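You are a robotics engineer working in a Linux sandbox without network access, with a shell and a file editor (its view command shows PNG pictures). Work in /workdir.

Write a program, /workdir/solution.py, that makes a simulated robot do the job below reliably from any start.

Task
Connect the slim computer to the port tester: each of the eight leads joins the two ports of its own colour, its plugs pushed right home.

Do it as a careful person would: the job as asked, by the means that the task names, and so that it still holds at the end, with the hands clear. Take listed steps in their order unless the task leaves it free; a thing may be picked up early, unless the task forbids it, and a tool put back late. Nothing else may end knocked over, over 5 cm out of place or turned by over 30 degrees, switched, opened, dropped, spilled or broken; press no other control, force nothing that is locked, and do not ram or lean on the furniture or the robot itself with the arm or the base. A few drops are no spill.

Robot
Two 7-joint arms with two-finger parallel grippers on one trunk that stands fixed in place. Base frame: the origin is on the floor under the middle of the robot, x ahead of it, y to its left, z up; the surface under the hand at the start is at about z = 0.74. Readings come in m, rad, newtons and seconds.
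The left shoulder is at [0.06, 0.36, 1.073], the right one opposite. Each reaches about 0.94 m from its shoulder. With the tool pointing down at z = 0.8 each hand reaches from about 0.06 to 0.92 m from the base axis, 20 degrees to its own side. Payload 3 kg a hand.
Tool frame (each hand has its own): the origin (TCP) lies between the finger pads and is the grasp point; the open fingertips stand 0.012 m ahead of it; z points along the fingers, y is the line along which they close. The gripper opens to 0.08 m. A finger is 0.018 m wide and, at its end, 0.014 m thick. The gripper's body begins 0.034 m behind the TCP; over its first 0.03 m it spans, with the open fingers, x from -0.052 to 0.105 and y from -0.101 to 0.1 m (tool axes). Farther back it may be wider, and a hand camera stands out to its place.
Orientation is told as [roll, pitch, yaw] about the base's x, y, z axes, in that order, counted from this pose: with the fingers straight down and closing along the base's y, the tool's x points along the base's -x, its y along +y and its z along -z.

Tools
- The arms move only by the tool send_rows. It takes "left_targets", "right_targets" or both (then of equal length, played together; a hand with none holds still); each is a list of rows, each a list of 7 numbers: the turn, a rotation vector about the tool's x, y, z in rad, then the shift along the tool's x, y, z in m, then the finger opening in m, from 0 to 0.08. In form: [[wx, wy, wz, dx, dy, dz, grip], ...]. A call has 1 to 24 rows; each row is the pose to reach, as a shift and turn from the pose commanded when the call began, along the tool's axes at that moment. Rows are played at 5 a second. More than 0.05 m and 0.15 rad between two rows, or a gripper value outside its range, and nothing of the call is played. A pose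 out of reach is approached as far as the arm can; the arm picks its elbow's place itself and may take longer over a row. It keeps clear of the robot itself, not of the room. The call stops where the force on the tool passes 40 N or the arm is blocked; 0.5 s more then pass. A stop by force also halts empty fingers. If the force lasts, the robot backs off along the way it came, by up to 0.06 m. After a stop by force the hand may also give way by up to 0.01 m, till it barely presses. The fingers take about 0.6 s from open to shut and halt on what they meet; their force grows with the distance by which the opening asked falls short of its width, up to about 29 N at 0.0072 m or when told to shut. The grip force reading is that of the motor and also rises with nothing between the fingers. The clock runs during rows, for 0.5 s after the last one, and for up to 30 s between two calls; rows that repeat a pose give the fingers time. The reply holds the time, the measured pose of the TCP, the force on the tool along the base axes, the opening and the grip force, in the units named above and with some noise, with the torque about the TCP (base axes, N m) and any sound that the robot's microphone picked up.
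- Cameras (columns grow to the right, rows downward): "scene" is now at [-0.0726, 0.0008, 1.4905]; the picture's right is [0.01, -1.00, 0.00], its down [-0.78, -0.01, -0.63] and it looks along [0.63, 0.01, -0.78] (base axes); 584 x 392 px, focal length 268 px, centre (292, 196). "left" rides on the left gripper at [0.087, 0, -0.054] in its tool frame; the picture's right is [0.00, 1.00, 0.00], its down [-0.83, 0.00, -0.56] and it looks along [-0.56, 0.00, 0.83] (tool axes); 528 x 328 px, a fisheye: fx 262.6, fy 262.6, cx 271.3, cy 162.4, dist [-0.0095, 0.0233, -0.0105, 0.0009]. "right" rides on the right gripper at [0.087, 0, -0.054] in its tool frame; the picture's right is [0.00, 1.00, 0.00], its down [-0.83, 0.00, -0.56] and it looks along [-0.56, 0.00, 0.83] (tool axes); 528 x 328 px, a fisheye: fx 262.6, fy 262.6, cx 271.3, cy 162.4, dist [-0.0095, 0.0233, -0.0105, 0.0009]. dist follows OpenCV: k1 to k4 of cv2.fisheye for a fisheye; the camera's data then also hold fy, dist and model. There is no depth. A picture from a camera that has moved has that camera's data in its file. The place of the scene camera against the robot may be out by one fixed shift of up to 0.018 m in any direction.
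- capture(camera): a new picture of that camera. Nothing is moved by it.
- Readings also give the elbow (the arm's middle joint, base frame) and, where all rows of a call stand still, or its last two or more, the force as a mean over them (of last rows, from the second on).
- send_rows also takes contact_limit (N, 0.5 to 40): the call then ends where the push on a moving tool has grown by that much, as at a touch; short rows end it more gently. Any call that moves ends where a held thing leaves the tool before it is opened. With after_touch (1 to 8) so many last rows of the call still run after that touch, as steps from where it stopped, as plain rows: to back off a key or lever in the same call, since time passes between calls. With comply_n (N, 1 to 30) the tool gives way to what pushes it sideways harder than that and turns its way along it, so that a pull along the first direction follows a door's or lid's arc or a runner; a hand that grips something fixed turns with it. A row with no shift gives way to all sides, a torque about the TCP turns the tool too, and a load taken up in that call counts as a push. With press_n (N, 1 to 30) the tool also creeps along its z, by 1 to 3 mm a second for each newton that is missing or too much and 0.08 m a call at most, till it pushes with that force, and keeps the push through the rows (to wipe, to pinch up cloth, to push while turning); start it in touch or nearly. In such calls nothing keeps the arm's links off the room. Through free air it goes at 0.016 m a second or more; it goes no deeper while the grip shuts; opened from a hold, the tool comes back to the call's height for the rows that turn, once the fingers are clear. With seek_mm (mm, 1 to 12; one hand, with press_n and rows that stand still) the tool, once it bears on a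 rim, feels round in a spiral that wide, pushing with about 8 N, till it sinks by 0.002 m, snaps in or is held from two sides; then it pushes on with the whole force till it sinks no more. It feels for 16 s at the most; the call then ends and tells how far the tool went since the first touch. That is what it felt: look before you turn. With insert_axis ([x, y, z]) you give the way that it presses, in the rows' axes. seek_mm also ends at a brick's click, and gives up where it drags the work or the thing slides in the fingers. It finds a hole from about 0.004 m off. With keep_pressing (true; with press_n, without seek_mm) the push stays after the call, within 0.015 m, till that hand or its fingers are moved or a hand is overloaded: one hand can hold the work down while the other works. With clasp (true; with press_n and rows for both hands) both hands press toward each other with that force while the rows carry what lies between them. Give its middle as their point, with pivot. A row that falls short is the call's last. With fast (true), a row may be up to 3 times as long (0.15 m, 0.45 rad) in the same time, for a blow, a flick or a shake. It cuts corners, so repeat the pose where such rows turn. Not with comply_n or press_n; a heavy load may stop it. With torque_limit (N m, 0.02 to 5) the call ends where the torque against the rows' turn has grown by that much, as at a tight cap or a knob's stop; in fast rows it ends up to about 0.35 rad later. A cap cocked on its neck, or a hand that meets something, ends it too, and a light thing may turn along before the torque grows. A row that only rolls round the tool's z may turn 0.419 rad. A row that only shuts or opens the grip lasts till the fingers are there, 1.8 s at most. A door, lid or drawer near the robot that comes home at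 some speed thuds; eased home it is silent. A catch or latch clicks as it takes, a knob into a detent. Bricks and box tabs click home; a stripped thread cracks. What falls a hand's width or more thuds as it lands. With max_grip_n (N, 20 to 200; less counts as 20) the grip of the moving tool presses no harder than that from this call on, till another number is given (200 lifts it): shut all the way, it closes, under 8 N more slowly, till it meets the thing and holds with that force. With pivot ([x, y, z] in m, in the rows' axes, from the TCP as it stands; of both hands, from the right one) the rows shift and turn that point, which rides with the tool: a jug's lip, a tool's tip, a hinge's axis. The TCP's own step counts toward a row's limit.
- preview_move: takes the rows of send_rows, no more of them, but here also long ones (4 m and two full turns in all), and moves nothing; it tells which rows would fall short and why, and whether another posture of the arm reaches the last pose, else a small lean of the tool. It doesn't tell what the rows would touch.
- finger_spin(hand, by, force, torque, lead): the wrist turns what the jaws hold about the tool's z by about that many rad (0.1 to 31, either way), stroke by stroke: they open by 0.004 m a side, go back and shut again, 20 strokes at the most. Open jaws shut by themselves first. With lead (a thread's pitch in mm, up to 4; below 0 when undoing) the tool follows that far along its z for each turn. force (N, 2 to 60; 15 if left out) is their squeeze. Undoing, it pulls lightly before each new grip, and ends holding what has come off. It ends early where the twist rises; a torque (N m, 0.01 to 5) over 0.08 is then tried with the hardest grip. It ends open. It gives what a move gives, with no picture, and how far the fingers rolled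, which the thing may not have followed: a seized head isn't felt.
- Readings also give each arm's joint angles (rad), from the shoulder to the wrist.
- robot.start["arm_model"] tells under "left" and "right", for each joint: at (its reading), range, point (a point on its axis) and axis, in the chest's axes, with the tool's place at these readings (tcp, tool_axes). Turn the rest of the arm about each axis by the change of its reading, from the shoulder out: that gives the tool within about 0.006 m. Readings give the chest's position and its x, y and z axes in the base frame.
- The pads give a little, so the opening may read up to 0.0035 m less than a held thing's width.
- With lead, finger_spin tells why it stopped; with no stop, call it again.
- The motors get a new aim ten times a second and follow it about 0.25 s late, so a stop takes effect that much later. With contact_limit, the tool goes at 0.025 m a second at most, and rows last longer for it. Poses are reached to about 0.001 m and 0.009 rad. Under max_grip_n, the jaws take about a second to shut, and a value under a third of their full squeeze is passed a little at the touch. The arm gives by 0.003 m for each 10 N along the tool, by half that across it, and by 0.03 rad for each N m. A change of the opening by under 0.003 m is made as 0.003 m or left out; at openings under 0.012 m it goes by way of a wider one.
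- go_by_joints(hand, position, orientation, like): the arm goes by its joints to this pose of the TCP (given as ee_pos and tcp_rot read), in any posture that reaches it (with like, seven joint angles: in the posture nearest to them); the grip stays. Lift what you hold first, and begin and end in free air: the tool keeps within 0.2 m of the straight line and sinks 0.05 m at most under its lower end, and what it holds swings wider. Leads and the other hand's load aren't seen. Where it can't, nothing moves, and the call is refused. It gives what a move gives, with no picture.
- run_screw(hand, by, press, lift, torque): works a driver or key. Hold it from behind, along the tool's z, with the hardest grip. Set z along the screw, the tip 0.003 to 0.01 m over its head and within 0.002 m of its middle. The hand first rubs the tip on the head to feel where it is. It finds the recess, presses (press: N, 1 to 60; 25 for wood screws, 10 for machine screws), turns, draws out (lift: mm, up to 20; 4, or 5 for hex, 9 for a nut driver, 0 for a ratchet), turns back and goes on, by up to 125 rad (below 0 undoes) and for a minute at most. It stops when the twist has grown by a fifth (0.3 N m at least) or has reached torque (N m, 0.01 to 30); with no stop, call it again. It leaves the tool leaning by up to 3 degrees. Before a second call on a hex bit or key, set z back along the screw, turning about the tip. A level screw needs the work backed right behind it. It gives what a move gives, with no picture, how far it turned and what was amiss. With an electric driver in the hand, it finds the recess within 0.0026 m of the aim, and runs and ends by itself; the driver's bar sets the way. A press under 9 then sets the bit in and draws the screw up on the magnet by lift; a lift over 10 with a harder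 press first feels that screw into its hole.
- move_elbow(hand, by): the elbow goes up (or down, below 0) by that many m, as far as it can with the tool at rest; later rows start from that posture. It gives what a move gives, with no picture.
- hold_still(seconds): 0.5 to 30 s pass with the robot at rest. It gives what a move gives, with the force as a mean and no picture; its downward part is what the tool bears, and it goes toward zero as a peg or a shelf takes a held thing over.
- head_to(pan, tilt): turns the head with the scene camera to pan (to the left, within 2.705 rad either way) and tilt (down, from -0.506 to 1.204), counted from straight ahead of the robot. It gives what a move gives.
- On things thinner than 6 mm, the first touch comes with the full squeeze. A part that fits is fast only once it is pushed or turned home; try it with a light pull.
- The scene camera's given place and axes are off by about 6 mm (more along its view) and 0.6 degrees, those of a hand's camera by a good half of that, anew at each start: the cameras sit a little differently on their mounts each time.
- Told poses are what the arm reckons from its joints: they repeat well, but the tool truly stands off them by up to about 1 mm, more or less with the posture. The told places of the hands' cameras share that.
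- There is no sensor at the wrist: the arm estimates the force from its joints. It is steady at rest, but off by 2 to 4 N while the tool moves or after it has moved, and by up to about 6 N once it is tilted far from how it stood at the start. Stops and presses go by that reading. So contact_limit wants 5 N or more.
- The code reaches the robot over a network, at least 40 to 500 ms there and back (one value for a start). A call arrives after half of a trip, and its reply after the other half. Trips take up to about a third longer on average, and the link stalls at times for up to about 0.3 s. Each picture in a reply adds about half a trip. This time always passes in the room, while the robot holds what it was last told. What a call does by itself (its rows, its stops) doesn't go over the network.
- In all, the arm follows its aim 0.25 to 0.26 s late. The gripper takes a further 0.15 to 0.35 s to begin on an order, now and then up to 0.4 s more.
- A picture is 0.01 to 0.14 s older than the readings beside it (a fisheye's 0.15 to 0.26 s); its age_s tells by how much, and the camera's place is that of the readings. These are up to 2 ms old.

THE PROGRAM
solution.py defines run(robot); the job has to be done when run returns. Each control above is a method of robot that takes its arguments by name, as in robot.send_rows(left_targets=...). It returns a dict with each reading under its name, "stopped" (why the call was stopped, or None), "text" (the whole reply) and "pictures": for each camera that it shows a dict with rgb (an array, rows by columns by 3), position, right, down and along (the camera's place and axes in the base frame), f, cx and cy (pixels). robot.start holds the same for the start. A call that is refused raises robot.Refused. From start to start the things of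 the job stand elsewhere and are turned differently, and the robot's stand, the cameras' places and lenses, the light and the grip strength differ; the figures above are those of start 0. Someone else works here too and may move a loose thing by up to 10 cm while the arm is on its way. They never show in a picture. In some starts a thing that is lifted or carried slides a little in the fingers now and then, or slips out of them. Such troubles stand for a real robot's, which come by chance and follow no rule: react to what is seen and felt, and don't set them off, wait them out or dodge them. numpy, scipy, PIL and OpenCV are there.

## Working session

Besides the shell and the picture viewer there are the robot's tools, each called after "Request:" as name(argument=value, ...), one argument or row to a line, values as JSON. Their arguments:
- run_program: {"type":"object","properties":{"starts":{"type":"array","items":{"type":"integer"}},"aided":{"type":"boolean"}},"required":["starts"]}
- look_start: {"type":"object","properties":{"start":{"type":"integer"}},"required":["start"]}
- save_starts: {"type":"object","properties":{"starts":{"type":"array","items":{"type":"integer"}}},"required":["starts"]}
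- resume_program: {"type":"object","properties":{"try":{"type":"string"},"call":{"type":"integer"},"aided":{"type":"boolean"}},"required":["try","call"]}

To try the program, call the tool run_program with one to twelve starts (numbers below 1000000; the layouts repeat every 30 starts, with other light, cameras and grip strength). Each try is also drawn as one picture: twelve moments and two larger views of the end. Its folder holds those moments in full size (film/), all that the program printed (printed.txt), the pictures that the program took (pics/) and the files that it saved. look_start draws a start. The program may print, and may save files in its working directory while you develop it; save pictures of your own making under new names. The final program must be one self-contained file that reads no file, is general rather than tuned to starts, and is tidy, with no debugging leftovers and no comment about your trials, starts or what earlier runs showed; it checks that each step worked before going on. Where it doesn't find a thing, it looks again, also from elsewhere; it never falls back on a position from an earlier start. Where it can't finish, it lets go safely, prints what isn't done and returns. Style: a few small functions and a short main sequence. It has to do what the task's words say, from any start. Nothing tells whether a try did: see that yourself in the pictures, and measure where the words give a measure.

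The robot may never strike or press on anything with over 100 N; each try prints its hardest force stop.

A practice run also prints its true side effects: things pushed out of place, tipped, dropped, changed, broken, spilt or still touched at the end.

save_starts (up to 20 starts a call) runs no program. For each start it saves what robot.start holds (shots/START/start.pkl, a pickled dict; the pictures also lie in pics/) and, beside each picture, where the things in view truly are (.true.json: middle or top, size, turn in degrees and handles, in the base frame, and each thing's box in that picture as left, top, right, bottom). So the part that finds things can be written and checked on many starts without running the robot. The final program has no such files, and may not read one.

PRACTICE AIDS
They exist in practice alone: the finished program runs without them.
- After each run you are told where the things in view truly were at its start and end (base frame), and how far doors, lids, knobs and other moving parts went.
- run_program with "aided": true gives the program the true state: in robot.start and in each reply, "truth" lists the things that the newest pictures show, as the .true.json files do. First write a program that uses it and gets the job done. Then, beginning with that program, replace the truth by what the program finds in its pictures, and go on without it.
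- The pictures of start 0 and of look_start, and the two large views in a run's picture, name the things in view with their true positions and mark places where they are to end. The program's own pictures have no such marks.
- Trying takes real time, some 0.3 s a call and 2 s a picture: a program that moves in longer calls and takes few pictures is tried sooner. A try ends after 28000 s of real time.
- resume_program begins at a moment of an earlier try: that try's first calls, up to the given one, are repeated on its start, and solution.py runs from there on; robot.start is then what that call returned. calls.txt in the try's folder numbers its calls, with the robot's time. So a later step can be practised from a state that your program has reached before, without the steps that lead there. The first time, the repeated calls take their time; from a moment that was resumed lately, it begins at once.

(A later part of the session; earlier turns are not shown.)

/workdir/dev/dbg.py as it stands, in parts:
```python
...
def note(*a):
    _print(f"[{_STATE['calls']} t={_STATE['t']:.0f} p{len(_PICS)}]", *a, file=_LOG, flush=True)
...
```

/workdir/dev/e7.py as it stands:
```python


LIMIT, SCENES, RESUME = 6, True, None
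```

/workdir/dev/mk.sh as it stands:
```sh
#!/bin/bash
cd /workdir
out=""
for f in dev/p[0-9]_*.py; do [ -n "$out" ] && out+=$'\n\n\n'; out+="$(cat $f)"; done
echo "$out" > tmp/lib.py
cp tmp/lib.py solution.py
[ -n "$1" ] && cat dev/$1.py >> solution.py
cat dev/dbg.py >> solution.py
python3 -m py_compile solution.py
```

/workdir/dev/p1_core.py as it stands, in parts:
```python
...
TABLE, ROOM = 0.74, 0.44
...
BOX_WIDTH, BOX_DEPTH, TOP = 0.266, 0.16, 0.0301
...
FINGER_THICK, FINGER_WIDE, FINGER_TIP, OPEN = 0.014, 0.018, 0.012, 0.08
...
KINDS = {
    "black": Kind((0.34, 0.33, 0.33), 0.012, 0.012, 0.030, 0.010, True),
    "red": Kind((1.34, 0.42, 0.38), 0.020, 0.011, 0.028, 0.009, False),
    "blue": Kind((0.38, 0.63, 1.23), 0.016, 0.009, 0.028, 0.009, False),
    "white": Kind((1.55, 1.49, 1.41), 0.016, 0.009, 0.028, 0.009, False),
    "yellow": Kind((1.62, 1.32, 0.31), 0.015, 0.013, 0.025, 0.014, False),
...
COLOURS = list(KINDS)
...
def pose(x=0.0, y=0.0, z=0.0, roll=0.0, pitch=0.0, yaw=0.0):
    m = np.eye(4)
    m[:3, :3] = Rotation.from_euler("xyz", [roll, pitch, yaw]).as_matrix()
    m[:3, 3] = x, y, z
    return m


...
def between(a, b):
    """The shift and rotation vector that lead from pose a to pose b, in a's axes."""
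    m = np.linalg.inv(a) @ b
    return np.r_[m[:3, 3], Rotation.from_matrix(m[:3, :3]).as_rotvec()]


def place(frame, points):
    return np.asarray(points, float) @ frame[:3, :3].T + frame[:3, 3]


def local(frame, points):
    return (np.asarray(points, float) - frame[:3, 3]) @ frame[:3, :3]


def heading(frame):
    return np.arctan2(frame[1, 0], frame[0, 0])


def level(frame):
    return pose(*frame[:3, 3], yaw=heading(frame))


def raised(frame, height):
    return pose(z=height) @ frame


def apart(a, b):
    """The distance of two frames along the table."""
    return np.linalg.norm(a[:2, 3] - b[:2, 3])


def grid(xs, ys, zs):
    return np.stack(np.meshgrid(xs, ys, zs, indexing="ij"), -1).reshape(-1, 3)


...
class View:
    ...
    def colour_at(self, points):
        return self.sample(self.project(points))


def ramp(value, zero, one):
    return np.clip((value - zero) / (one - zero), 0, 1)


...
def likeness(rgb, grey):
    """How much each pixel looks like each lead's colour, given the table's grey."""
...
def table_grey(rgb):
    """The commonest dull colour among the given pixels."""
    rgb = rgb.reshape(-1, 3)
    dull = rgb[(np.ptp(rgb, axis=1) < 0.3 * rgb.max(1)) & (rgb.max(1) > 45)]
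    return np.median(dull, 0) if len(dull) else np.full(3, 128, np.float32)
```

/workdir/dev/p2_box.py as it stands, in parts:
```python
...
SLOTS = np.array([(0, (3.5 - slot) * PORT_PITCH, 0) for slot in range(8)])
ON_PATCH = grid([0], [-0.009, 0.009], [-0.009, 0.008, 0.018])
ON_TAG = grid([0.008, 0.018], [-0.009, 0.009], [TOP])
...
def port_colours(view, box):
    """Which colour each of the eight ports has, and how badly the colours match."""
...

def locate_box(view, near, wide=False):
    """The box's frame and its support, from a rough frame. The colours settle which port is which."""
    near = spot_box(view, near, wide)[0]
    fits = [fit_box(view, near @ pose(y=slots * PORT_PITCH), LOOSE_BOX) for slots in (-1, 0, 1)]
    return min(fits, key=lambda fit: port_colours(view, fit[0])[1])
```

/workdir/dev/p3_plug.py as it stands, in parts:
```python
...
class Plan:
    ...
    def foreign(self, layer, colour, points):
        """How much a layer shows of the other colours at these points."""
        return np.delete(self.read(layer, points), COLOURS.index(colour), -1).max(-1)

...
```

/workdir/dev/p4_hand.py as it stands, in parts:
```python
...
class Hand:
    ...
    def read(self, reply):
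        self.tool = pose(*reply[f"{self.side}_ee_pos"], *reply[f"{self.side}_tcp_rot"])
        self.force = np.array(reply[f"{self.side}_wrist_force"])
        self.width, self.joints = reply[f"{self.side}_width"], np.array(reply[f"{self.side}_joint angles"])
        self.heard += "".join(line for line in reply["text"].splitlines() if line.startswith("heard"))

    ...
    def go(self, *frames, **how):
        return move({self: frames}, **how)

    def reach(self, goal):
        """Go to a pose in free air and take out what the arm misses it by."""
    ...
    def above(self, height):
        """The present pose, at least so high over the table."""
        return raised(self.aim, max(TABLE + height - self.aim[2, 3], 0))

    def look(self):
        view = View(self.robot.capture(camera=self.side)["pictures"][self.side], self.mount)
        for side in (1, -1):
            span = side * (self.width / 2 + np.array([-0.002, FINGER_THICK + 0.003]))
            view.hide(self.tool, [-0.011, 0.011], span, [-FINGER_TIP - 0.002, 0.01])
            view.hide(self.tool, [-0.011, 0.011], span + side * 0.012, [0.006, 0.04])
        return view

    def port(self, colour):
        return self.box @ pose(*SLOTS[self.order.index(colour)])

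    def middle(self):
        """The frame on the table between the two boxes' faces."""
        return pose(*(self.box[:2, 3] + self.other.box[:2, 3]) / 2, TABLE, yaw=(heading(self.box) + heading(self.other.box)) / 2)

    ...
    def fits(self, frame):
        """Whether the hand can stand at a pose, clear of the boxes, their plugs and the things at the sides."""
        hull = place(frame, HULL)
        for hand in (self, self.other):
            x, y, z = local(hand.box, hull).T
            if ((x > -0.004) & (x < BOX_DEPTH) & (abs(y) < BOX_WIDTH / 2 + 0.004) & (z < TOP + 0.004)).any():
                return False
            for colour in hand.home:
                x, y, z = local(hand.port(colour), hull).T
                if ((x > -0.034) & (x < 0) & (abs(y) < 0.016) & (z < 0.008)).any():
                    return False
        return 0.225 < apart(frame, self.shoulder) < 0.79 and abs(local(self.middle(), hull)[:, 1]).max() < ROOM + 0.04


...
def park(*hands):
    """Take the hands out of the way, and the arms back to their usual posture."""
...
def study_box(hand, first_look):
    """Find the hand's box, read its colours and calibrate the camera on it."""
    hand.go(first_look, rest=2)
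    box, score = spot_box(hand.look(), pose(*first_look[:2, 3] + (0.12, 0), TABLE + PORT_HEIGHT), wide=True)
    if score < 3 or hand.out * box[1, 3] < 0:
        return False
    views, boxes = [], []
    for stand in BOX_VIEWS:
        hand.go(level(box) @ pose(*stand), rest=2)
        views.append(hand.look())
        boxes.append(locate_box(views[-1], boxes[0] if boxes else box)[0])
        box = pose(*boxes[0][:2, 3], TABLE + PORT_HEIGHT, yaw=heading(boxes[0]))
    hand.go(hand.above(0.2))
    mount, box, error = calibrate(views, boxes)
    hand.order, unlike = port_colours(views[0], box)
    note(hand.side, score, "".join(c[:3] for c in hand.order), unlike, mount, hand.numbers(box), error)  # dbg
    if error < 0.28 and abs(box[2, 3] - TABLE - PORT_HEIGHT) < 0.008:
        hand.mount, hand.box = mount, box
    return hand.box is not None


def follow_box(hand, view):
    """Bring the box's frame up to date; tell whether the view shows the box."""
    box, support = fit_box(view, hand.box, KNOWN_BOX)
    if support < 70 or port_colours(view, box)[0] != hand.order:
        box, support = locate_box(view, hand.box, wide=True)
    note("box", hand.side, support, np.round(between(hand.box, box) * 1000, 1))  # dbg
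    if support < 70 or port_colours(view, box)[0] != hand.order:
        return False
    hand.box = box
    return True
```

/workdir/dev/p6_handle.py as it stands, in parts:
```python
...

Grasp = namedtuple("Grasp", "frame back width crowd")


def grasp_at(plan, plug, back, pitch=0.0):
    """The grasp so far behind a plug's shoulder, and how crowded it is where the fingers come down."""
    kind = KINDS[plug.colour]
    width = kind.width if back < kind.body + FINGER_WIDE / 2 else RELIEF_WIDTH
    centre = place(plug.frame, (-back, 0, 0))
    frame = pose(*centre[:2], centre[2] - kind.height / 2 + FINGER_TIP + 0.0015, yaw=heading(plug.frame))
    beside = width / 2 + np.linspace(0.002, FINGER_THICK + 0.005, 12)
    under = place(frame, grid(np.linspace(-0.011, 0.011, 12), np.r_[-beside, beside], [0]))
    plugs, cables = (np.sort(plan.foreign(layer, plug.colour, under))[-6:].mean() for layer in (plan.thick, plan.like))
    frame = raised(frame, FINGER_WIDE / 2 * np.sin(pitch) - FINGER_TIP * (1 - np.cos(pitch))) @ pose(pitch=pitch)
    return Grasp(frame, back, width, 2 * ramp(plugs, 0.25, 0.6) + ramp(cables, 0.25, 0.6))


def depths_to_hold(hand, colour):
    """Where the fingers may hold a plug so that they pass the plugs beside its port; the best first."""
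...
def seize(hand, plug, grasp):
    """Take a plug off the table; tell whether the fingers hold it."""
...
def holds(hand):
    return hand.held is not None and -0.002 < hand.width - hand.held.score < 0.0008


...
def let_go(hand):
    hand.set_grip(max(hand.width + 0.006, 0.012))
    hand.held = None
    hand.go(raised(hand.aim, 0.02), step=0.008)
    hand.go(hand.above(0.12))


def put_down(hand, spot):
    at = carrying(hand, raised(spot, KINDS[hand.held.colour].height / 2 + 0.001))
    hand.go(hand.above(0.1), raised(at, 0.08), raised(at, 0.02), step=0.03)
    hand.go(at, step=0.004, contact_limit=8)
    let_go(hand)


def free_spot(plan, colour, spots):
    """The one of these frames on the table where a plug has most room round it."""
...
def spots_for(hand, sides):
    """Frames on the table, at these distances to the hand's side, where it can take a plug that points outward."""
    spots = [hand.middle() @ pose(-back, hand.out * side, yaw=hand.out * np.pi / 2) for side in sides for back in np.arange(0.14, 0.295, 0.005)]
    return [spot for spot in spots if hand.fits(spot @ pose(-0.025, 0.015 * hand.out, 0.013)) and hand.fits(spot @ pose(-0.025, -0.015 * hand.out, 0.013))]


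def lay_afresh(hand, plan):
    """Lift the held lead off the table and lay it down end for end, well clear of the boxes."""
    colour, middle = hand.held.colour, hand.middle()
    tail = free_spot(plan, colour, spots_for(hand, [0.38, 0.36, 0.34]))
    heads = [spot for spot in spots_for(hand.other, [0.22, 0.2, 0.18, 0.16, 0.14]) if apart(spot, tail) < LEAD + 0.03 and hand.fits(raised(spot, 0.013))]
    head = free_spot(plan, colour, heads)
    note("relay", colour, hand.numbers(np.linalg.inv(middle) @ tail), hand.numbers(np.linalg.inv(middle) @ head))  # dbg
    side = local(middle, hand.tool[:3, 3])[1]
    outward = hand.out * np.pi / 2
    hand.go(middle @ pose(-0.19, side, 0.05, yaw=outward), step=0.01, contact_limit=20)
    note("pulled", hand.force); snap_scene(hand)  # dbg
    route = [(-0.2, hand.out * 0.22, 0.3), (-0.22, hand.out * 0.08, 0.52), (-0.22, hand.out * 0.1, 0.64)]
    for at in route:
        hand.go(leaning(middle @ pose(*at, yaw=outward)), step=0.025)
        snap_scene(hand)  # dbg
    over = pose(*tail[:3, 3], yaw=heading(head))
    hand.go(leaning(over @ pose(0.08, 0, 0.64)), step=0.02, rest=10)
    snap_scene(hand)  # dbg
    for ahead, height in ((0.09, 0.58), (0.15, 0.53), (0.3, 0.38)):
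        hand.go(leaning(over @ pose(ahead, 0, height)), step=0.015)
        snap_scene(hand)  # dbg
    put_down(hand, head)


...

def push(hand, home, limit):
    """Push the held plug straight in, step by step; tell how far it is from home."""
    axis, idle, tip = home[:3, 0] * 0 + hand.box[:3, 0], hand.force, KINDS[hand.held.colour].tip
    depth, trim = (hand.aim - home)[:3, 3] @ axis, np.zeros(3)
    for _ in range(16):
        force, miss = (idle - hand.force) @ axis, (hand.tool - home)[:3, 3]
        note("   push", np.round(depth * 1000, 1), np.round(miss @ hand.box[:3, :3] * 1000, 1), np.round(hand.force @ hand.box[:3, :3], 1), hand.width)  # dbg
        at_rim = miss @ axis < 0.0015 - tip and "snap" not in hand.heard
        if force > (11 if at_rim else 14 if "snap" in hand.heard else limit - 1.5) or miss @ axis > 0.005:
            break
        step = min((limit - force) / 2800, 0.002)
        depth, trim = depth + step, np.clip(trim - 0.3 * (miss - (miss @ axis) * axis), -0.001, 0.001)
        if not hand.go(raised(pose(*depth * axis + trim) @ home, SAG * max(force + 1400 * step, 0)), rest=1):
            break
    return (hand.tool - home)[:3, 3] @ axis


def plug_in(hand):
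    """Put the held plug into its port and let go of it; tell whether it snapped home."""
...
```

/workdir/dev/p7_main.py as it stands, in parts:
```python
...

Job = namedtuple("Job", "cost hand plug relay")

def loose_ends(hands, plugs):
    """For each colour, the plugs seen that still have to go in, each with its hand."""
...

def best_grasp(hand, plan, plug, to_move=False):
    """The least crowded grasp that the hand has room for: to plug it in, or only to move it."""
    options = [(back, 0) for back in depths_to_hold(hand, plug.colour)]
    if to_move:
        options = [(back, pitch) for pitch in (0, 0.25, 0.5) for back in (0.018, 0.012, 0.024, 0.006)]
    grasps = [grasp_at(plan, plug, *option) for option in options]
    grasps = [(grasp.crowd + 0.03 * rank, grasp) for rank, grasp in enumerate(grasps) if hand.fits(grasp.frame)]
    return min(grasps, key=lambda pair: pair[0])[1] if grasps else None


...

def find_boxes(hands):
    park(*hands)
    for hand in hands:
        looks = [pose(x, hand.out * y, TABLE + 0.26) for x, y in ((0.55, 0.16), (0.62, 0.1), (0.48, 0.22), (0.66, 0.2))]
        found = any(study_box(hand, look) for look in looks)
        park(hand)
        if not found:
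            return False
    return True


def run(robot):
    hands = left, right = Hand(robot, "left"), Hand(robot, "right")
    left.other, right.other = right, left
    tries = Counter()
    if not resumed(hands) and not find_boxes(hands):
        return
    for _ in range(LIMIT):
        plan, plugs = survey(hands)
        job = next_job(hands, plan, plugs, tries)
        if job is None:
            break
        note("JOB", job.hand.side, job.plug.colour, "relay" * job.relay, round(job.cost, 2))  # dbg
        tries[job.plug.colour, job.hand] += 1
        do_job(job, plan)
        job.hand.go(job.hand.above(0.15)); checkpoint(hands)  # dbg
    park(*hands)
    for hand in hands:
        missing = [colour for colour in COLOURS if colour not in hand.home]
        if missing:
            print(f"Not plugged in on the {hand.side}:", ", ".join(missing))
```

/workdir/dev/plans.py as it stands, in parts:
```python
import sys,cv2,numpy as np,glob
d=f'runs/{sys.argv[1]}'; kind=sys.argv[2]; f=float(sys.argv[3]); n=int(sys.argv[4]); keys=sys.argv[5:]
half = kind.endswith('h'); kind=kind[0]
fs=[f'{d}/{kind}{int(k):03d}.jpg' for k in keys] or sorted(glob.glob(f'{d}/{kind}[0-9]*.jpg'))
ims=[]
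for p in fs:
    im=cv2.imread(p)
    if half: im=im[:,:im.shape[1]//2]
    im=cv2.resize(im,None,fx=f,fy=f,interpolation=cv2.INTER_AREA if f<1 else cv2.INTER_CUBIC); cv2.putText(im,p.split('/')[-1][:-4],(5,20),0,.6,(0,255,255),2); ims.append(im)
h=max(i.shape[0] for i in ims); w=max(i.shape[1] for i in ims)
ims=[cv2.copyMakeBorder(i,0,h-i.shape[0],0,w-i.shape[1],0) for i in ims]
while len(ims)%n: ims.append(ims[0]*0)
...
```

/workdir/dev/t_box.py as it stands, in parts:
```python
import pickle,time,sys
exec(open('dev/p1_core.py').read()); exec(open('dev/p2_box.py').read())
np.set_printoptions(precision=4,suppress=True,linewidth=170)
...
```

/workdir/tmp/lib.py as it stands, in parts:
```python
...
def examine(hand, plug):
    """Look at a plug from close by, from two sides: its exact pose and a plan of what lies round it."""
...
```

View /workdir/tmp/a.png

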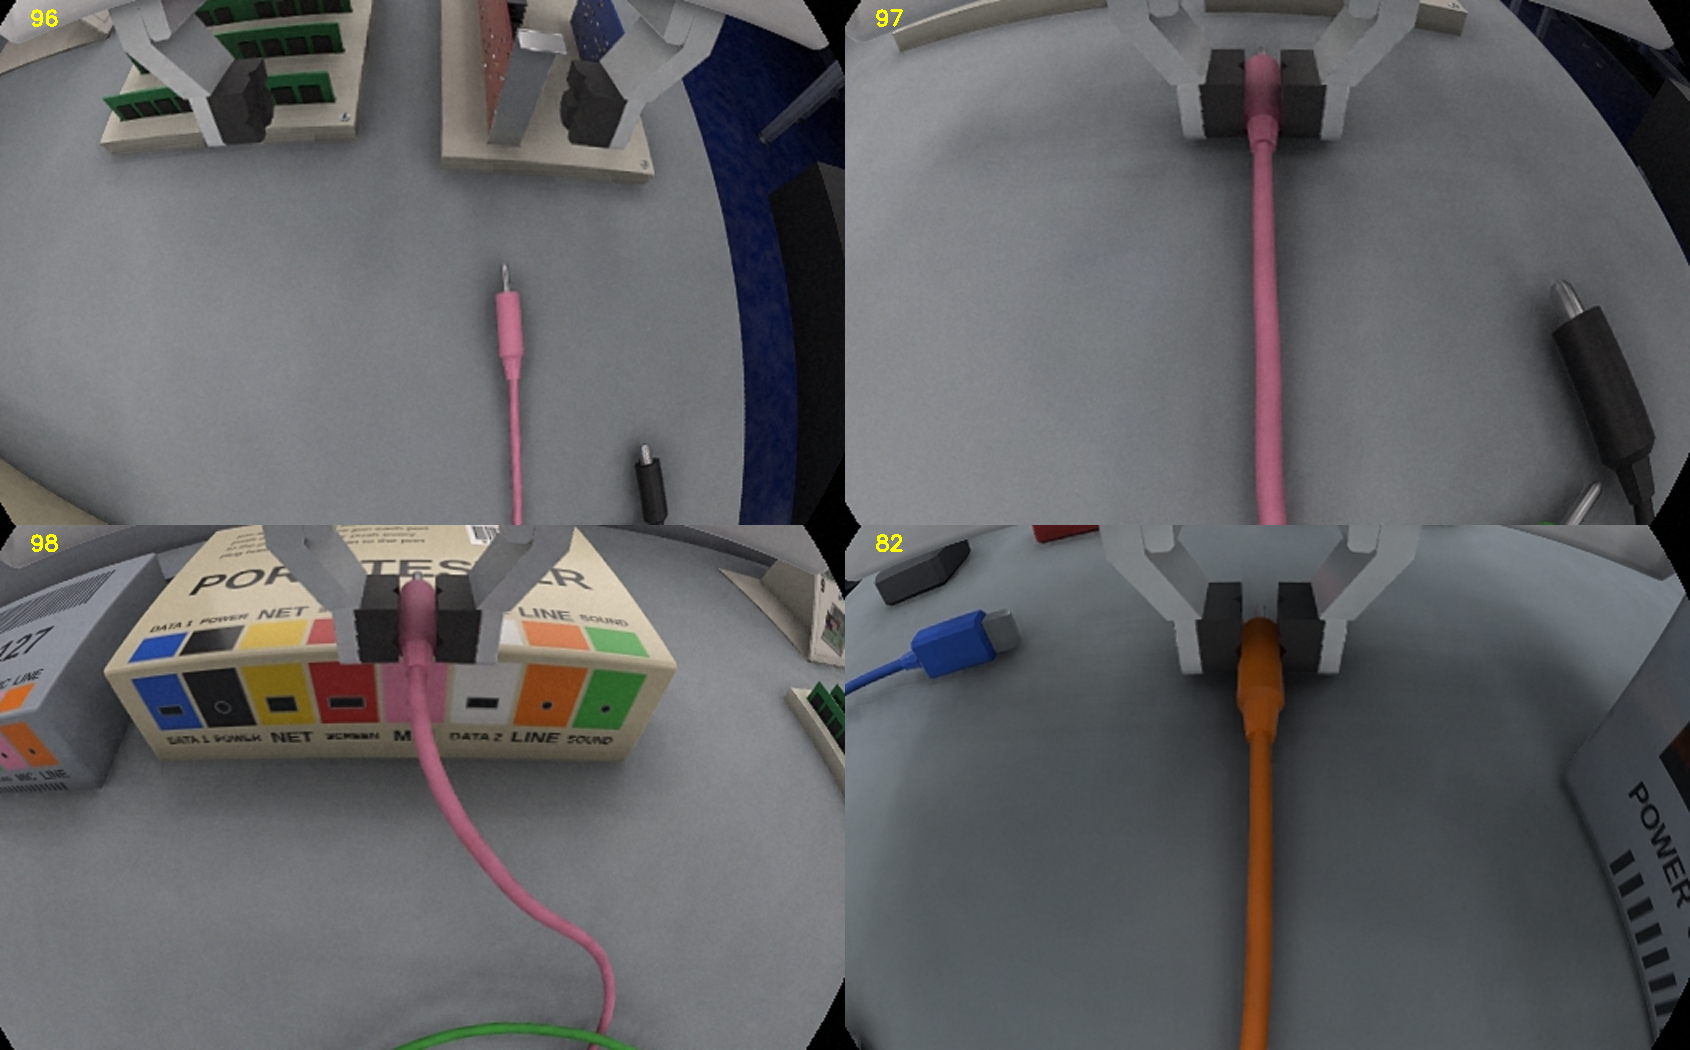

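```bash
cd /workdir; python3 - <<'E'
p='dev/p2_box.py'; s=open(p).read()
s=s.replace('''def locate_box(''','''def colours_agree(view, box, order):
    """Whether the ports show these colours, in this order."""
    rgb = view.colour_at(place(box, SLOTS[:, None] + np.vstack([ON_PATCH, ON_TAG])))
    like = likeness(rgb, table_grey(view.rgb[20:200]))
    note("agree", np.round([like[slot, :, COLOURS.index(colour)].mean() for slot, colour in enumerate(order)], 1)) if np.median([like[slot, :, COLOURS.index(colour)].mean() for slot, colour in enumerate(order)]) < 0.5 else 0  # dbg
    return np.median([like[slot, :, COLOURS.index(colour)].mean() for slot, colour in enumerate(order)]) > 0.25


def locate_box(''')
open(p,'w').write(s)
p='dev/p4_hand.py'; s=open(p).read()
s=s.replace("port_colours(view, box)[0] != hand.order","not colours_agree(view, box, hand.order)")
s=s.replace("if error < 0.28 and abs(","if error < 0.4 and colours_agree(views[0], box, hand.order) and abs(")
s=s.replace("(x > -0.004) & (x < BOX_DEPTH) & (abs(y) < BOX_WIDTH / 2 + 0.004) & (z < TOP + 0.004)","(x > -0.002) & (x < BOX_DEPTH) & (abs(y) < BOX_WIDTH / 2 + 0.003) & (z < TOP + 0.003)")
open(p,'w').write(s)
p='dev/p6_handle.py'; s=open(p).read()
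a=s.index("def lay_afresh"); b=s.index("def push(")
s=s[:a]+'''def rake_for(hand, plan, plug):
    """Where the fingertips come down behind a plug that is too near a box, and how far they draw it away."""
    kind, box = KINDS[plug.colour], level(min(hand.box, hand.other.box, key=lambda box: apart(box, plug.frame)))
    outline = local(box, place(plug.frame, grid([-0.04, 0], [-kind.width / 2, kind.width / 2], [0])))
    side = local(box, place(plug.frame, (-0.024, 0, 0)))[1]
    behind = min(outline[:, 0].max() + 0.007, -0.0205)
    height = 0.0045 if behind > outline[:, 0].max() else kind.height - 0.003
    way = max(behind + 0.112 - kind.width / 2, 0.03)
    swept = place(box, grid(np.arange(behind - way - kind.width - 0.005, behind + 0.02, 0.002), side + np.linspace(-0.02, 0.03, 12) * hand.out, [0]))
    for pitch in (0, -0.2, -0.4):
        start = box @ pose(behind, side, TABLE + height - box[2, 3], pitch=pitch) @ pose(FINGER_WIDE / 2, 0, FINGER_TIP)
        if hand.fits(start):
            return Rake(start, pose(*-way * box[:3, 0]) @ start, crowding(plan, plug.colour, swept))
    return None


def rake(hand, stroke):
    hand.grip = 0.006
    hand.go(hand.above(0.11), raised(stroke.start, 0.1))
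    if hand.reach(raised(stroke.start, 0.02)):
        hand.go(stroke.start, step=0.004, rest=1)
        note("rake down", np.round(between(stroke.start, hand.tool) * 1000, 1), hand.force)  # dbg
        hand.look()  # dbg
        hand.go(stroke.end, step=0.008, contact_limit=15)
        hand.look()  # dbg
    hand.go(raised(hand.aim @ pose(0.006), 0.01), step=0.005)


'''+s[b:]
s=s.replace('''Grasp = namedtuple("Grasp", "frame back width crowd")
''','''Grasp = namedtuple("Grasp", "frame back width crowd")
Rake = namedtuple("Rake", "start end crowd")


def crowding(plan, colour, points):
    """0 where no other lead lies at these points, 1 for a cable and 3 for a plug."""
    plugs, cables = (np.sort(plan.foreign(layer, colour, points))[-6:].mean() for layer in (plan.thick, plan.like))
    return float(2 * ramp(plugs, 0.25, 0.6) + ramp(cables, 0.25, 0.6))
''')
s=s.replace('''    plugs, cables = (np.sort(plan.foreign(layer, plug.colour, under))[-6:].mean() for layer in (plan.thick, plan.like))
''','')
s=s.replace("return Grasp(frame, back, width, 2 * ramp(plugs, 0.25, 0.6) + ramp(cables, 0.25, 0.6))","return Grasp(frame, back, width, crowding(plan, plug.colour, under))")
s=s.replace("np.sin(pitch)","abs(np.sin(pitch))")
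open(p,'w').write(s)

p='dev/p7_main.py'; s=open(p).read()
a=s.index("def best_grasp"); b=s.index("def find_boxes")
s=s[:a]+'''def best_grasp(hand, plan, plug):
    """The least crowded grasp that the hand has room for."""
    grasps = [grasp_at(plan, plug, back) for back in depths_to_hold(hand, plug.colour)]
    grasps = [(grasp.crowd + 0.03 * rank, grasp) for rank, grasp in enumerate(grasps) if hand.fits(grasp.frame)]
    return min(grasps, key=lambda pair: pair[0])[1] if grasps else None


def next_job(hands, plan, plugs, tries):
    ends = [end for pair in loose_ends(hands, plugs).values() for end in pair]
    ways = [best_grasp(hand, plan, plug) or rake_for(hand, plan, plug) for hand, plug in ends]
    jobs = []
    for (hand, plug), way in zip(ends, ways):
        back, side, _ = local(hand.middle(), plug.frame[:3, 3])
        cost = 99 if way is None else way.crowd + 1.5 * tries[plug.colour, hand, type(way)] - 4 * abs(side)
        if isinstance(way, Grasp):
            strokes = [local(hand.port(plug.colour), other.start[:3, 3])[1] for other in ways if isinstance(other, Rake)]
            cost += 5 * any(-0.2 < hand.out * stroke < 0.05 for stroke in strokes)
        note("  end", plug.colour, hand.side, round(plug.score, 2), np.round([back, side, heading(plug.frame)], 3), type(way).__name__, way and round(way.crowd, 2), round(cost, 2))  # dbg
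        if way:
            jobs.append(Job(cost, hand, plug, way))
    return min(jobs, key=lambda job: job.cost, default=None)


def do_job(job, plan):
    hand, colour = job.hand, job.plug.colour
    park(hand.other)
    if isinstance(job.way, Rake):
        return rake(hand, job.way)
    plug, near = examine(hand, job.plug)
    grasp = plug and best_grasp(hand, near, plug)
    note("grasp", grasp and np.round(grasp[1:], 3))  # dbg
    if not grasp:
        return
    if not seize(hand, plug, grasp):
        let_go(hand)
    elif plug_in(hand):
        hand.home.add(colour)
    elif holds(hand):
        put_down(hand, free_spot(plan, colour, spots_for(hand, [0.3, 0.27, 0.24])))
    else:
        let_go(hand)


'''+s[b:]
s=s.replace('"cost hand plug relay"','"cost hand plug way"').replace('"relay" * job.relay','type(job.way).__name__').replace("tries[job.plug.colour, job.hand] += 1","tries[job.plug.colour, job.hand, type(job.way)] += 1")
open(p,'w').write(s)
E
printf '\n\nLIMIT, SCENES, RESUME = 22, False, None\n' > dev/e7.py; dev/mk.sh e7
```

```text
(no output)
```

Request:
run_program(
  starts=[60,64],
)

```text
start 60: the program ran to its end; ended at 922 s after 697 calls; force stops 0; side effects: none; picture: runs/017_start60/film.png
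truly, at the start (base frame, m): black test lead middle [0.322, 0.001, 0.742]; black test plug middle [0.313, 0.305, 0.746], turned 2.0 degrees; black test plug middle [0.331, -0.302, 0.746], turned -178.0 degrees; red test lead middle [0.451, 0.037, 0.744]; red test plug middle [0.428, 0.338, 0.745], turned 5.0 degrees; red test plug middle [0.49, -0.262, 0.746], turned -165.0 degrees; blue test lead middle [0.522, 0.017, 0.742]; blue test plug middle [0.509, 0.319, 0.744], turned 3.0 degrees; blue test plug middle [0.536, -0.285, 0.744], turned -177.0 degrees; white test lead middle [0.349, 0.093, 0.742]; white test plug middle [0.346, 0.395, 0.744], turned 1.0 degrees; white test plug middle [0.352, -0.21, 0.744], turned -179.0 degrees; yellow test lead middle [0.463, -0.037, 0.743]; yellow test plug middle [0.453, 0.265, 0.746], turned 3.0 degrees; yellow test plug middle [0.471, -0.339, 0.746], turned -177.0 degrees; green test lead middle [0.572, 0.007, 0.742]
truly, at the end (base frame, m): black test lead middle [0.47, 0.125, 0.757]; black test plug middle [0.607, 0.289, 0.782], turned -93.0 degrees; black test plug middle [0.603, -0.047, 0.782], turned -96.0 degrees; red test lead middle [0.477, 0.038, 0.751]; red test plug middle [0.606, 0.259, 0.782], turned -93.0 degrees; red test plug middle [0.459, -0.251, 0.745], turned 169.0 degrees; blue test lead middle [0.512, 0.027, 0.748]; blue test plug middle [0.604, 0.229, 0.782], turned -93.0 degrees; blue test plug middle [0.477, -0.256, 0.744], turned 165.0 degrees; white test lead middle [0.48, 0.024, 0.757]; white test plug middle [0.602, 0.199, 0.782], turned -93.0 degrees; white test plug middle [0.591, -0.166, 0.782], turned -96.0 degrees; yellow test lead middle [0.477, -0.002, 0.751]; yellow test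 plug middle [0.452, 0.267, 0.746], turned 2.0 degrees; yellow test plug middle [0.603, -0.078, 0.782], turned -95.0 degrees; green test lead middle [0.54, 0.026, 0.749]

start 64: the program ran to its end; ended at 1281 s after 1070 calls; force stops 0; side effects: none; picture: runs/017_start64/film.png
truly, at the start (base frame, m): black test lead middle [0.348, 0.062, 0.743]; black test plug middle [0.386, 0.362, 0.746], turned -5.0 degrees; black test plug middle [0.325, -0.24, 0.746], turned 174.0 degrees; red test lead middle [0.419, 0.159, 0.742]; red test plug middle [0.403, 0.461, 0.745], turned 3.0 degrees; red test plug middle [0.435, -0.143, 0.745], turned -177.0 degrees; blue test lead middle [0.533, 0.063, 0.743]; blue test plug middle [0.523, 0.363, 0.744], turned 0.0 degrees; blue test plug middle [0.532, -0.238, 0.744], turned -179.0 degrees; white test lead middle [0.365, 0.166, 0.742]; white test plug middle [0.361, 0.468, 0.744], turned 1.0 degrees; white test plug middle [0.367, -0.136, 0.744], turned -179.0 degrees; yellow test lead middle [0.463, 0.03, 0.742]; yellow test plug middle [0.463, 0.333, 0.746], turned 0.0 degrees; yellow test plug middle [0.463, -0.274, 0.746], turned -180.0 degrees; green test lead middle [0.547, 0.177, 0.742]
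truly, at the end (base frame, m): black test lead middle [0.405, 0.097, 0.754]; black test plug middle [0.607, -0.002, 0.786], turned -91.0 degrees; red test lead middle [0.418, 0.159, 0.742]; red test plug middle [0.403, 0.461, 0.745], turned 3.0 degrees; red test plug middle [0.435, -0.143, 0.745], turned -177.0 degrees; blue test lead middle [0.475, 0.051, 0.751]; blue test plug middle [0.521, 0.335, 0.744], turned -4.0 degrees; blue test plug middle [0.416, -0.199, 0.748], turned -5.0 degrees; white test lead middle [0.426, 0.082, 0.753]; white test plug middle [0.426, 0.341, 0.745], turned -22.0 degrees; white test plug middle [0.603, -0.121, 0.786], turned -93.0 degrees; yellow test lead middle [0.444, 0.12, 0.753]; yellow test plug middle [0.452, 0.351, 0.75], turned 3.0 degrees; yellow test plug middle [0.61, -0.032, 0.786], turned -92.0 degrees; green test lead middle [0.452, 0.118, 0.747]; green test plug middle [0.336, 0.336, 0.745], turned -9.0 degrees
```

```bash
cd /workdir; cat > dev/lg.sh <<'E'
#!/bin/bash
# short log: no ends, no pushes, no survey box lines
grep -v -E "   end|    push|CHECKPOINT|  end |box (left|right) [0-9]{3} \[ *-?[01]\.[0-9]* +-?[01]\.[0-9]* " /workdir/runs/$1/log.txt | sed -E 's/ t=[0-9]+//; s/ +/ /g; s/the commanded pose.*//' | cut -c1-${2:-150}
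E
chmod +x dev/lg.sh; dev/lg.sh 017_start60
```

```text
[20 p8] left 5.715039 blaredbluwhiyelgrepinora 1.1260083463361374 [0.0014 0.003 0.0009 0.0001 0.0006 0.0033] [ 0.6161 0.1829 0.7816 -0.0014 0.0048 -0.
[39 p16] right 5.537009 blublayelredpinwhioragre 0.5443899309271122 [ 0.0012 -0.004 0.0009 -0.0077 0.0123 -0.001 ] [ 0.6081 -0.1222 0.7801 0.0064 0.00
[46 p20] JOB right pink Grasp -1.72
[51 p22] fit pink 0.87 [ 0.4248 -0.3869 0.7428] [-0. 0.0007 -1.5107] [-2.2 -2.2]
[51 p22] grasp [0.021 0.01 0. ]
[54 p22] down [-0.6 -0.3 0.4 -2. 4. 0.7] [-0.7 -0.9 1.2]
[55 p22] took right pink 0.0088 [ 0.0216 -0.0087 0.002 -0.004 ] [-0.6 -1. 1.1]
[74 p24] pushed right pink (0, 0) -0.004510205578284907 
[86 p24] reply: heard: snap
[88 p24] pushed right pink (0, 0.0012) 0.001541571369260648 heard: snap
[99 p29] JOB left orange Grasp -1.6
[104 p31] fit orange 0.87 [0.5488 0.4408 0.7435] [-0.0003 0.0105 1.6038] [-1.5 -1.3]
[104 p31] grasp [0.021 0.01 0. ]
[108 p31] down [ 0.1 -0.1 -0.2 2. 3. 1.2] [-0.6 0.9 1.1]
[109 p31] took left orange 0.0088 [ 0.0209 -0.0082 -0.002 -0.003 ] [-0.5 0.9 1.2]
[125 p33] reply: heard: snap
[127 p33] pushed left orange (0, 0) 0.0008890748921186023 heard: snap
[138 p38] JOB right yellow Grasp -1.55
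[143 p40] fit yellow 0.9 [ 0.4723 -0.3471 0.7458] [ 0.0115 0.0449 -1.5262] [-0.7 0.4]
[143 p40] grasp [0.02 0.015 0. ]
[147 p40] down [-0.2 -0.1 0.3 -0. 2. 4.2] [-1.7 -0.8 1.2]
[148 p40] took right yellow 0.0143 [ 0.0202 -0.0075 0. -0.002 ] [-1.8 -0.8 1.6]
[164 p42] pushed right yellow (0, 0) -0.005280538658129635 
[175 p42] reply: heard: snap
[177 p42] pushed right yellow (0, 0.0012) -0.0007403195266863595 heard: snap
[188 p47] JOB right black Grasp -1.46
[193 p49] fit black 0.88 [ 0.3326 -0.3154 0.745 ] [ 0.0006 -0.047 -1.5379] [-1. -2.4]
[193 p49] grasp [0.025 0.012 0. ]
[196 p49] down [-0.3 0.2 -0.1 3. 2. -1.1] [-1.1 0.1 -0.1]
[197 p49] took right black 0.0109 [ 0.0254 -0.0073 -0.003 -0.002 ] [-0.9 0. 0.2]
[211 p51] reply: heard: snap
[214 p51] pushed right black (0, 0) 0.00017665484205721835 heard: snap
[225 p56] JOB left white Grasp -1.42
[230 p58] fit white 0.9 [0.3458 0.4099 0.7437] [ 0.077 -0.0145 1.5766] [-0.8 -1.2]
[230 p58] grasp [0.023 0.016 0. ]
[233 p58] down [-0.1 -0.2 -0.3 2. 0. 1.4] [-1.4 0.9 1.1]
[234 p58] took left white 0.0153 [ 0.023 -0.0087 -0.002 -0. ] [-1.5 0.8 1.2]
[246 p60] reply: heard: snap
[249 p60] pushed left white (0, 0) -0.0011602959409171114 heard: snap
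[260 p65] JOB left blue Grasp -1.17
[265 p67] fit blue 0.89 [0.5079 0.3349 0.7431] [0.0018 0.0191 1.6165] [-1.4 -0.9]
[265 p67] grasp [0.039 0.006 0. ]
[268 p67] down [ 0.4 -0.1 0.4 -5. -0. 4.5] [-1.4 0.7 0.4]
[271 p67] took left blue 0.006 [ 0.037 -0.0093 0.005 0. ] [-1.1 0.6 -0.1]
[282 p69] reply: heard: snap
[285 p69] pushed left blue (0, 0) -0.0022224598012115866 heard: snap
[296 p74] JOB left green Rake -1.15
[300 p74] rake down [ 0.5 0.5 0.5 -2.1 -1. 2.1] [-2.5 0.7 2.3]
[311 p80] JOB left red Grasp -1.2
[316 p82] fit red 0.91 [0.427 0.35 0.7447] [-0.0058 0.0271 1.6381] [-0.8 -0.1]
[316 p82] grasp [0.039 0.006 0. ]
[319 p82] down [ 0. -0.1 0.4 -4. 2. 0.9] [-0.6 1.4 1.1]
[322 p82] took left red 0.006 [ 0.037 -0.0082 0.004 -0.002 ] [-0.6 0.3 0.8]
[333 p84] reply: heard: snap
[336 p84] pushed left red (0, 0) -0.0026125065196890055 heard: snap
[347 p89] JOB right red Grasp -1.2
[352 p91] fit red 0.91 [ 0.4935 -0.2628 0.7433] [-0.0068 0.0187 -1.4507] [-2.2 -1.7]
[352 p91] grasp None
[359 p95] JOB left green Grasp -1.11
[364 p97] fit green 0.87 [0.5018 0.3215 0.7437] [0.0002 0.006 1.935 ] [-1.3 -1.1]
[364 p97] grasp [0.021 0.01 0. ]
[367 p97] down [-0.2 -0.2 0.7 -6. 0. -3. ] [-1. 1.1 1. ]
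[368 p97] took left green 0.0088 [ 0.0211 -0.0092 0.006 -0. ] [-1.2 1. 0.9]
[384 p99] reply: heard: snap
[386 p99] pushed left green (0, 0) 0.00042305602300466853 heard: snap
[397 p104] JOB right white Grasp -1.06
[402 p106] fit white 0.89 [ 0.3526 -0.2103 0.743 ] [ 0.038 0.0007 -1.5524] [-1.5 -1.5]
[402 p106] grasp [0.023 0.016 0. ]
[405 p106] down [ 1.1 0.7 0.6 -2. 2. -1.6] [-0.4 -0.1 0.6]
[406 p106] took right white 0.0153 [ 0.0219 -0.0096 0.002 -0.002 ] [-0.3 -0.1 0.2]
[417 p108] pushed right white (0, 0) -0.009000018473016501 
[424 p108] reply: heard: snap
[427 p108] pushed right white (0, 0.0012) -0.0005176766301396902 heard: snap
[438 p113] JOB left black Grasp -1.0
[443 p115] fit black 0.88 [0.3125 0.3092 0.7444] [ 0.0001 -0.0154 1.5906] [-1.6 -2.1]
[443 p115] grasp [0.041 0.006 0. ]
[446 p115] down [ 0.3 -0.4 -0.1 0. -2. 1.4] [-0.2 0.2 1.1]
[449 p115] took left black 0.006 [ 0.039 -0.0077 -0. 0.002 ] [-0.3 0.2 0.7]
[461 p117] reply: heard: snap
[464 p117] pushed left black (0, 0) -0.0011707860603674184 heard: snap
[475 p122] JOB left pink Grasp -0.71
[481 p124] fit pink 0.87 [0.3823 0.2306 0.7444] [-0.0001 0.0042 1.6071] [-0.6 -0.5]
[481 p124] grasp [0.021 0.01 0. ]
[484 p124] down [ 0.2 -0.5 0.1 2. -0. -1.1] [-1.2 1.3 1. ]
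[485 p124] took left pink 0.0088 [ 0.0208 -0.0087 0. 0. ] [-1.4 1.2 0.8]
[500 p126] reply: heard: snap
[503 p126] pushed left pink (0, 0) 0.0004339737930793403 heard: snap
[514 p131] JOB right red Grasp 0.29
[519 p133] fit red 0.91 [ 0.4938 -0.2632 0.7432] [ 0.0074 0.0021 -1.4655] [-2.3 -2.2]
[519 p133] grasp None
[526 p137] JOB right orange Grasp 0.32
[531 p139] fit orange 0.88 [ 0.3793 -0.1212 0.7431] [ 0.0001 0.0237 -1.9966] [-1.9 -1.3]
[531 p139] grasp [0.021 0.01 1. ]
[535 p139] reply: stopped in row 7 (right hand): the force on the tool changed by as much as was asked; 
[535 p139] down [ 0.3 -0.8 2.8 -6. 3. -3.4] [-1.4 -0.9 2.8]
[536 p139] took right orange 0.0088 [ 0.0208 -0.0114 0.006 -0.002 ] [-0.9 -0.9 1.3]
[547 p141] pushed right orange (0, 0) -0.013306740869652162 
[558 p141] reply: heard: snap
[560 p141] pushed right orange (0, 0.0012) 0.0009630405758786108 heard: snap
[571 p146] JOB left yellow Grasp 0.09
[577 p148] fit yellow 0.79 [0.4525 0.2735 0.7457] [-0.0206 0.0436 1.5893] [-0.8 0.3]
[577 p148] grasp [0.036 0.006 1. ]
[581 p148] reply: stopped in row 4 (left hand): the force on the tool changed by as much as was asked; 
[581 p148] down [ 0.3 -0.3 12. 2. -2. 3.7] [-1.7 0.5 0.6]
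[591 p152] JOB left yellow Grasp 1.58
[596 p154] fit yellow 0.84 [0.4545 0.2756 0.7462] [-0.003 0.0658 1.6246] [-0.3 1.3]
[596 p154] grasp [0.036 0.006 1. ]
[599 p154] reply: stopped in row 4 (left hand): the force on the tool changed by as much as was asked; 
[599 p154] down [-0.2 -0.2 12.3 0. 1. -3.6] [-0.7 -0.3 0.4]
[609 p158] JOB right blue Rake 1.77
[614 p158] rake down [ 2.8 0.1 4.7 -4.5 -1. 6. ] [ 0.5 -1.8 16. ]
[625 p164] JOB right blue Grasp 1.77
[630 p166] fit blue 0.89 [ 0.4748 -0.2681 0.7428] [-0.0204 0.003 -1.8277] [-1.7 -1.6]
[630 p166] grasp [0.023 0.016 3. ]
[634 p166] reply: stopped in row 5 (right hand): the force on the tool changed by as much as was asked; 
[634 p166] down [-0.2 0.3 9.9 0. 0. 1.7] [-1.2 0.1 0.6]
[644 p170] JOB left yellow Grasp 3.08
[650 p172] fit yellow 0.8 [0.4547 0.2772 0.7452] [0.0152 0.0181 1.5991] [-1.3 -0.8]
[650 p172] grasp [0.036 0.006 1. ]
[654 p172] reply: stopped in row 6 (left hand): the force on the tool changed by as much as was asked; 
[654 p172] down [-1. -1.6 7.9 -1. 2. 0.9] [-1.9 0.4 1.3]
[664 p176] JOB right blue Grasp 3.27
[669 p178] fit blue 0.9 [ 0.4752 -0.2682 0.7441] [ 0.177 -0.0023 -1.8273] [-0.4 -0.5]
[669 p178] grasp [0.023 0.016 3. ]
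[672 p178] reply: stopped in row 5 (right hand): the force on the tool changed by as much as was asked; 
[672 p178] down [ 0.1 0.5 9.7 -2. -4. -2.7] [0.2 0.2 2.5]
[682 p182] JOB left yellow Grasp 4.57
[688 p184] fit yellow 0.83 [0.4551 0.2795 0.7457] [-0.0152 0.0261 1.6253] [-0.8 -0.1]
[688 p184] grasp [0.036 0.006 1. ]
[692 p184] reply: stopped in row 4 (left hand): the force on the tool changed by as much as was asked; 
[692 p184] down [ 0.4 -0. 11.9 4. -4. 0.7] [-0.1 0.1 0.4]
[697 p184] Not plugged in on the left: yellow
[697 p184] Not plugged in on the right: red, blue, green
```

```bash
cd /workdir; python3 dev/plans.py 017_start60 sh 0.9 2 29 47 74 80 122 146 158 164; grep -E "    push|pushed|  box right" runs/017_start60/log.txt | sed -E 's/ t=[0-9]+ p[0-9]+//; s/ +/ /g' | awk 'NR<=28 || (NR>=42 && NR<=68)'; grep "box right" runs/017_start60/log.txt | head -12
```

```text
[62] push -16.0 [-16.1 0.1 1. ] [-1.7 0.2 -0.4] 0.0088
[63] push -14.0 [-14.5 0.3 -0.1] [-1.8 -0.2 -0.6] 0.0088
[64] push -12.0 [-12.5 -0.6 1.1] [-1.3 -0.2 -1.1] 0.0088
[65] push -10.0 [-11.8 -0.3 0.4] [-6.2 -2.4 2. ] 0.0088
[66] push -8.0 [-9.3 -0.2 0.8] [-5.1 -2. 2.2] 0.0088
[67] push -6.0 [-8.4 -0.4 0. ] [-7.3 -1.9 3.5] 0.0088
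[68] push -4.0 [-6. -0.5 0. ] [-5.9 -2.1 1.9] 0.0088
[69] push -2.0 [-6. -0.5 -0.1] [-12.9 -3.6 4.3] 0.0088
[70] push -0.0 [-5.3 -0.3 0. ] [-15.6 -4.1 2.9] 0.0088
[71] push 2.0 [-5. -0.2 -0.2] [-20.5 -5.6 3.8] 0.0088
[72] push 2.8 [-4.9 -0.1 -0.2] [-20.4 -5.7 2.4] 0.0088
[73] push 3.6 [-4.5 -0.1 -0.5] [-22.5 -6.1 2.9] 0.0088
[74] pushed right pink (0, 0) -0.004510205578284907 
[75] push -16.0 [-16.3 -0.4 0.2] [-0.7 -0.1 0.5] 0.0088
[76] push -14.0 [-14.4 0. 0.3] [-1.3 0.3 -0.2] 0.0088
[77] push -12.0 [-12.2 0.3 0.1] [-1.6 0.2 -0. ] 0.0088
[78] push -10.0 [-11. -0.2 -0.6] [-3.2 -0.8 -2. ] 0.0088
[79] push -8.0 [-9.9 -0.4 -0.6] [-5.6 -1.5 -2.7] 0.0088
[80] push -6.0 [-8.2 -0.3 -0.6] [-5.6 -1.3 -3.4] 0.0088
[81] push -4.0 [-5.3 -0.4 -0.4] [-4.6 -1.7 -2.5] 0.0088
[82] push -2.0 [-4.8 -0.4 -0.4] [-7.5 -2.3 -2.2] 0.0088
[83] push -0.0 [-3.6 -0.3 -0.3] [-11.1 -3.3 -1. ] 0.0088
[84] push 2.0 [-3.2 -0.2 -0.1] [-12.6 -3.6 -2.2] 0.0088
[85] push 4.0 [-2.6 -0.1 -0.2] [-16.1 -4.6 -1.3] 0.0088
[86] push 6.0 [ 1.5 -0.2 0.4] [-10.9 -4.1 -1.6] 0.0088
[87] push 8.0 [ 1.5 -0.2 0.4] [-16.7 -4.7 0.8] 0.0088
[88] pushed right pink (0, 0.0012) 0.001541571369260648 heard: snap
[115] push -16.0 [-16.4 -0.3 -0.2] [-1.4 1.1 -0.5] 0.0088
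[155] push -14.0 [-14.5 -0.3 -0.1] [-1.1 -0.4 0.4] 0.0143
[156] push -12.0 [-12.5 0.1 0. ] [-1.5 -0.7 0.7] 0.0143
[157] push -10.0 [-12.5 0.1 0.1] [-7.2 -2.4 2.2] 0.0143
[158] push -8.0 [-10.4 -0.3 0.7] [-7.3 -3.2 0.7] 0.0143
[159] push -6.0 [-7.8 -0.6 0.8] [-6.2 -2.8 1.1] 0.0143
[160] push -4.0 [-7.7 -0.5 0.8] [-9.8 -5. 3. ] 0.0143
[161] push -2.0 [-6.7 -0.4 0.8] [-13.7 -4.7 4.3] 0.0143
[162] push 0.0 [-6. -0.3 0.7] [-16.9 -5.4 4.9] 0.0143
[163] push 1.7 [-5.3 -0.1 0.6] [-21.1 -6.9 5.9] 0.0143
[164] pushed right yellow (0, 0) -0.005280538658129635 
[166] push -16.0 [-16.4 0.7 0.7] [-0.6 -0.5 -0.4] 0.0143
[167] push -14.0 [-13.7 -0.3 0.6] [-1.7 -0.5 0. ] 0.0143
[168] push -12.0 [-11.8 0.1 0.3] [-2.6 -0.9 0. ] 0.0143
[169] push -10.0 [-11.1 -0.3 0.4] [-5.5 -1.6 0.9] 0.0143
[170] push -8.0 [-9.7 -0.1 0.2] [-8.1 -2.7 1.8] 0.0143
[171] push -6.0 [-7.6 -0.1 0.5] [-6.3 -2.6 1.2] 0.0143
[172] push -4.0 [-6.6 -0.3 0.4] [-10.5 -3.2 2.6] 0.0143
[173] push -2.0 [-6.1 -0. 0.6] [-13.2 -3.8 3.6] 0.0143
[174] push 0.0 [-5.1 -0.5 0.6] [-15.8 -2.7 2.5] 0.0143
[175] push 2.0 [-1.2 -0.2 0.5] [-10. -3.7 1. ] 0.0143
[176] push 4.0 [-0.7 -0.2 0.5] [-14.9 -4.6 4.9] 0.0143
[177] pushed right yellow (0, 0.0012) -0.0007403195266863595 heard: snap
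[204] push -12.0 [-12. 0.3 -0.4] [-2. 0.3 0.3] 0.0109
[205] push -10.0 [-9.9 -0.6 -0.1] [-2.9 -0. 0.8] 0.0109
[206] push -8.0 [-8.6 -0.7 -0.1] [-4.4 -0.3 -1.3] 0.0109
[207] push -6.0 [-7.5 -0.6 0. ] [-7.2 -1.3 -0.6] 0.0109
[208] push -4.0 [-6. -0.7 -0.1] [-9.7 -2. -0.4] 0.0109
[46 t=64 p20] box right 202 [-0.6 -0.2  0.8  0.2 -2.2 -2.7]
[59 t=85 p24] box right 184 [ 0.1 -0.5 -0.8  0.9 -0.1  1.2]
[99 t=125 p29] box right 192 [ 0.3  0.7  1.  -0.4 -1.6 -0.6]
[138 t=176 p38] box right 208 [-0.1 -0.1 -0.1  0.3 -0.1 -0.6]
[152 t=198 p42] box right 169 [-0.2 -0.2 -1.1  0.7  0.3  2.2]
[188 t=234 p47] box right 194 [ 0.3  0.   1.3 -1.7 -0.8 -2.9]
[201 t=257 p51] box right 161 [-0.  -0.4 -2.1  0.8  0.9  2.5]
[225 t=282 p56] box right 180 [-0.3  0.7  2.4 -0.3 -0.7 -2.2]
[260 t=327 p65] box right 176 [-0.  -0.5 -0.8 -0.4  0.3 -0.2]
[296 t=375 p74] box right 176 [ 0.   0.2  0.3  0.4 -0.8  0.4]
[311 t=398 p80] box right 179 [ 0.2 -0.2 -0.  -1.   0.1 -0.6]
[347 t=445 p89] box right 179 [-0.1  0.2 -0.3  0.8  0.5  0.2]
```

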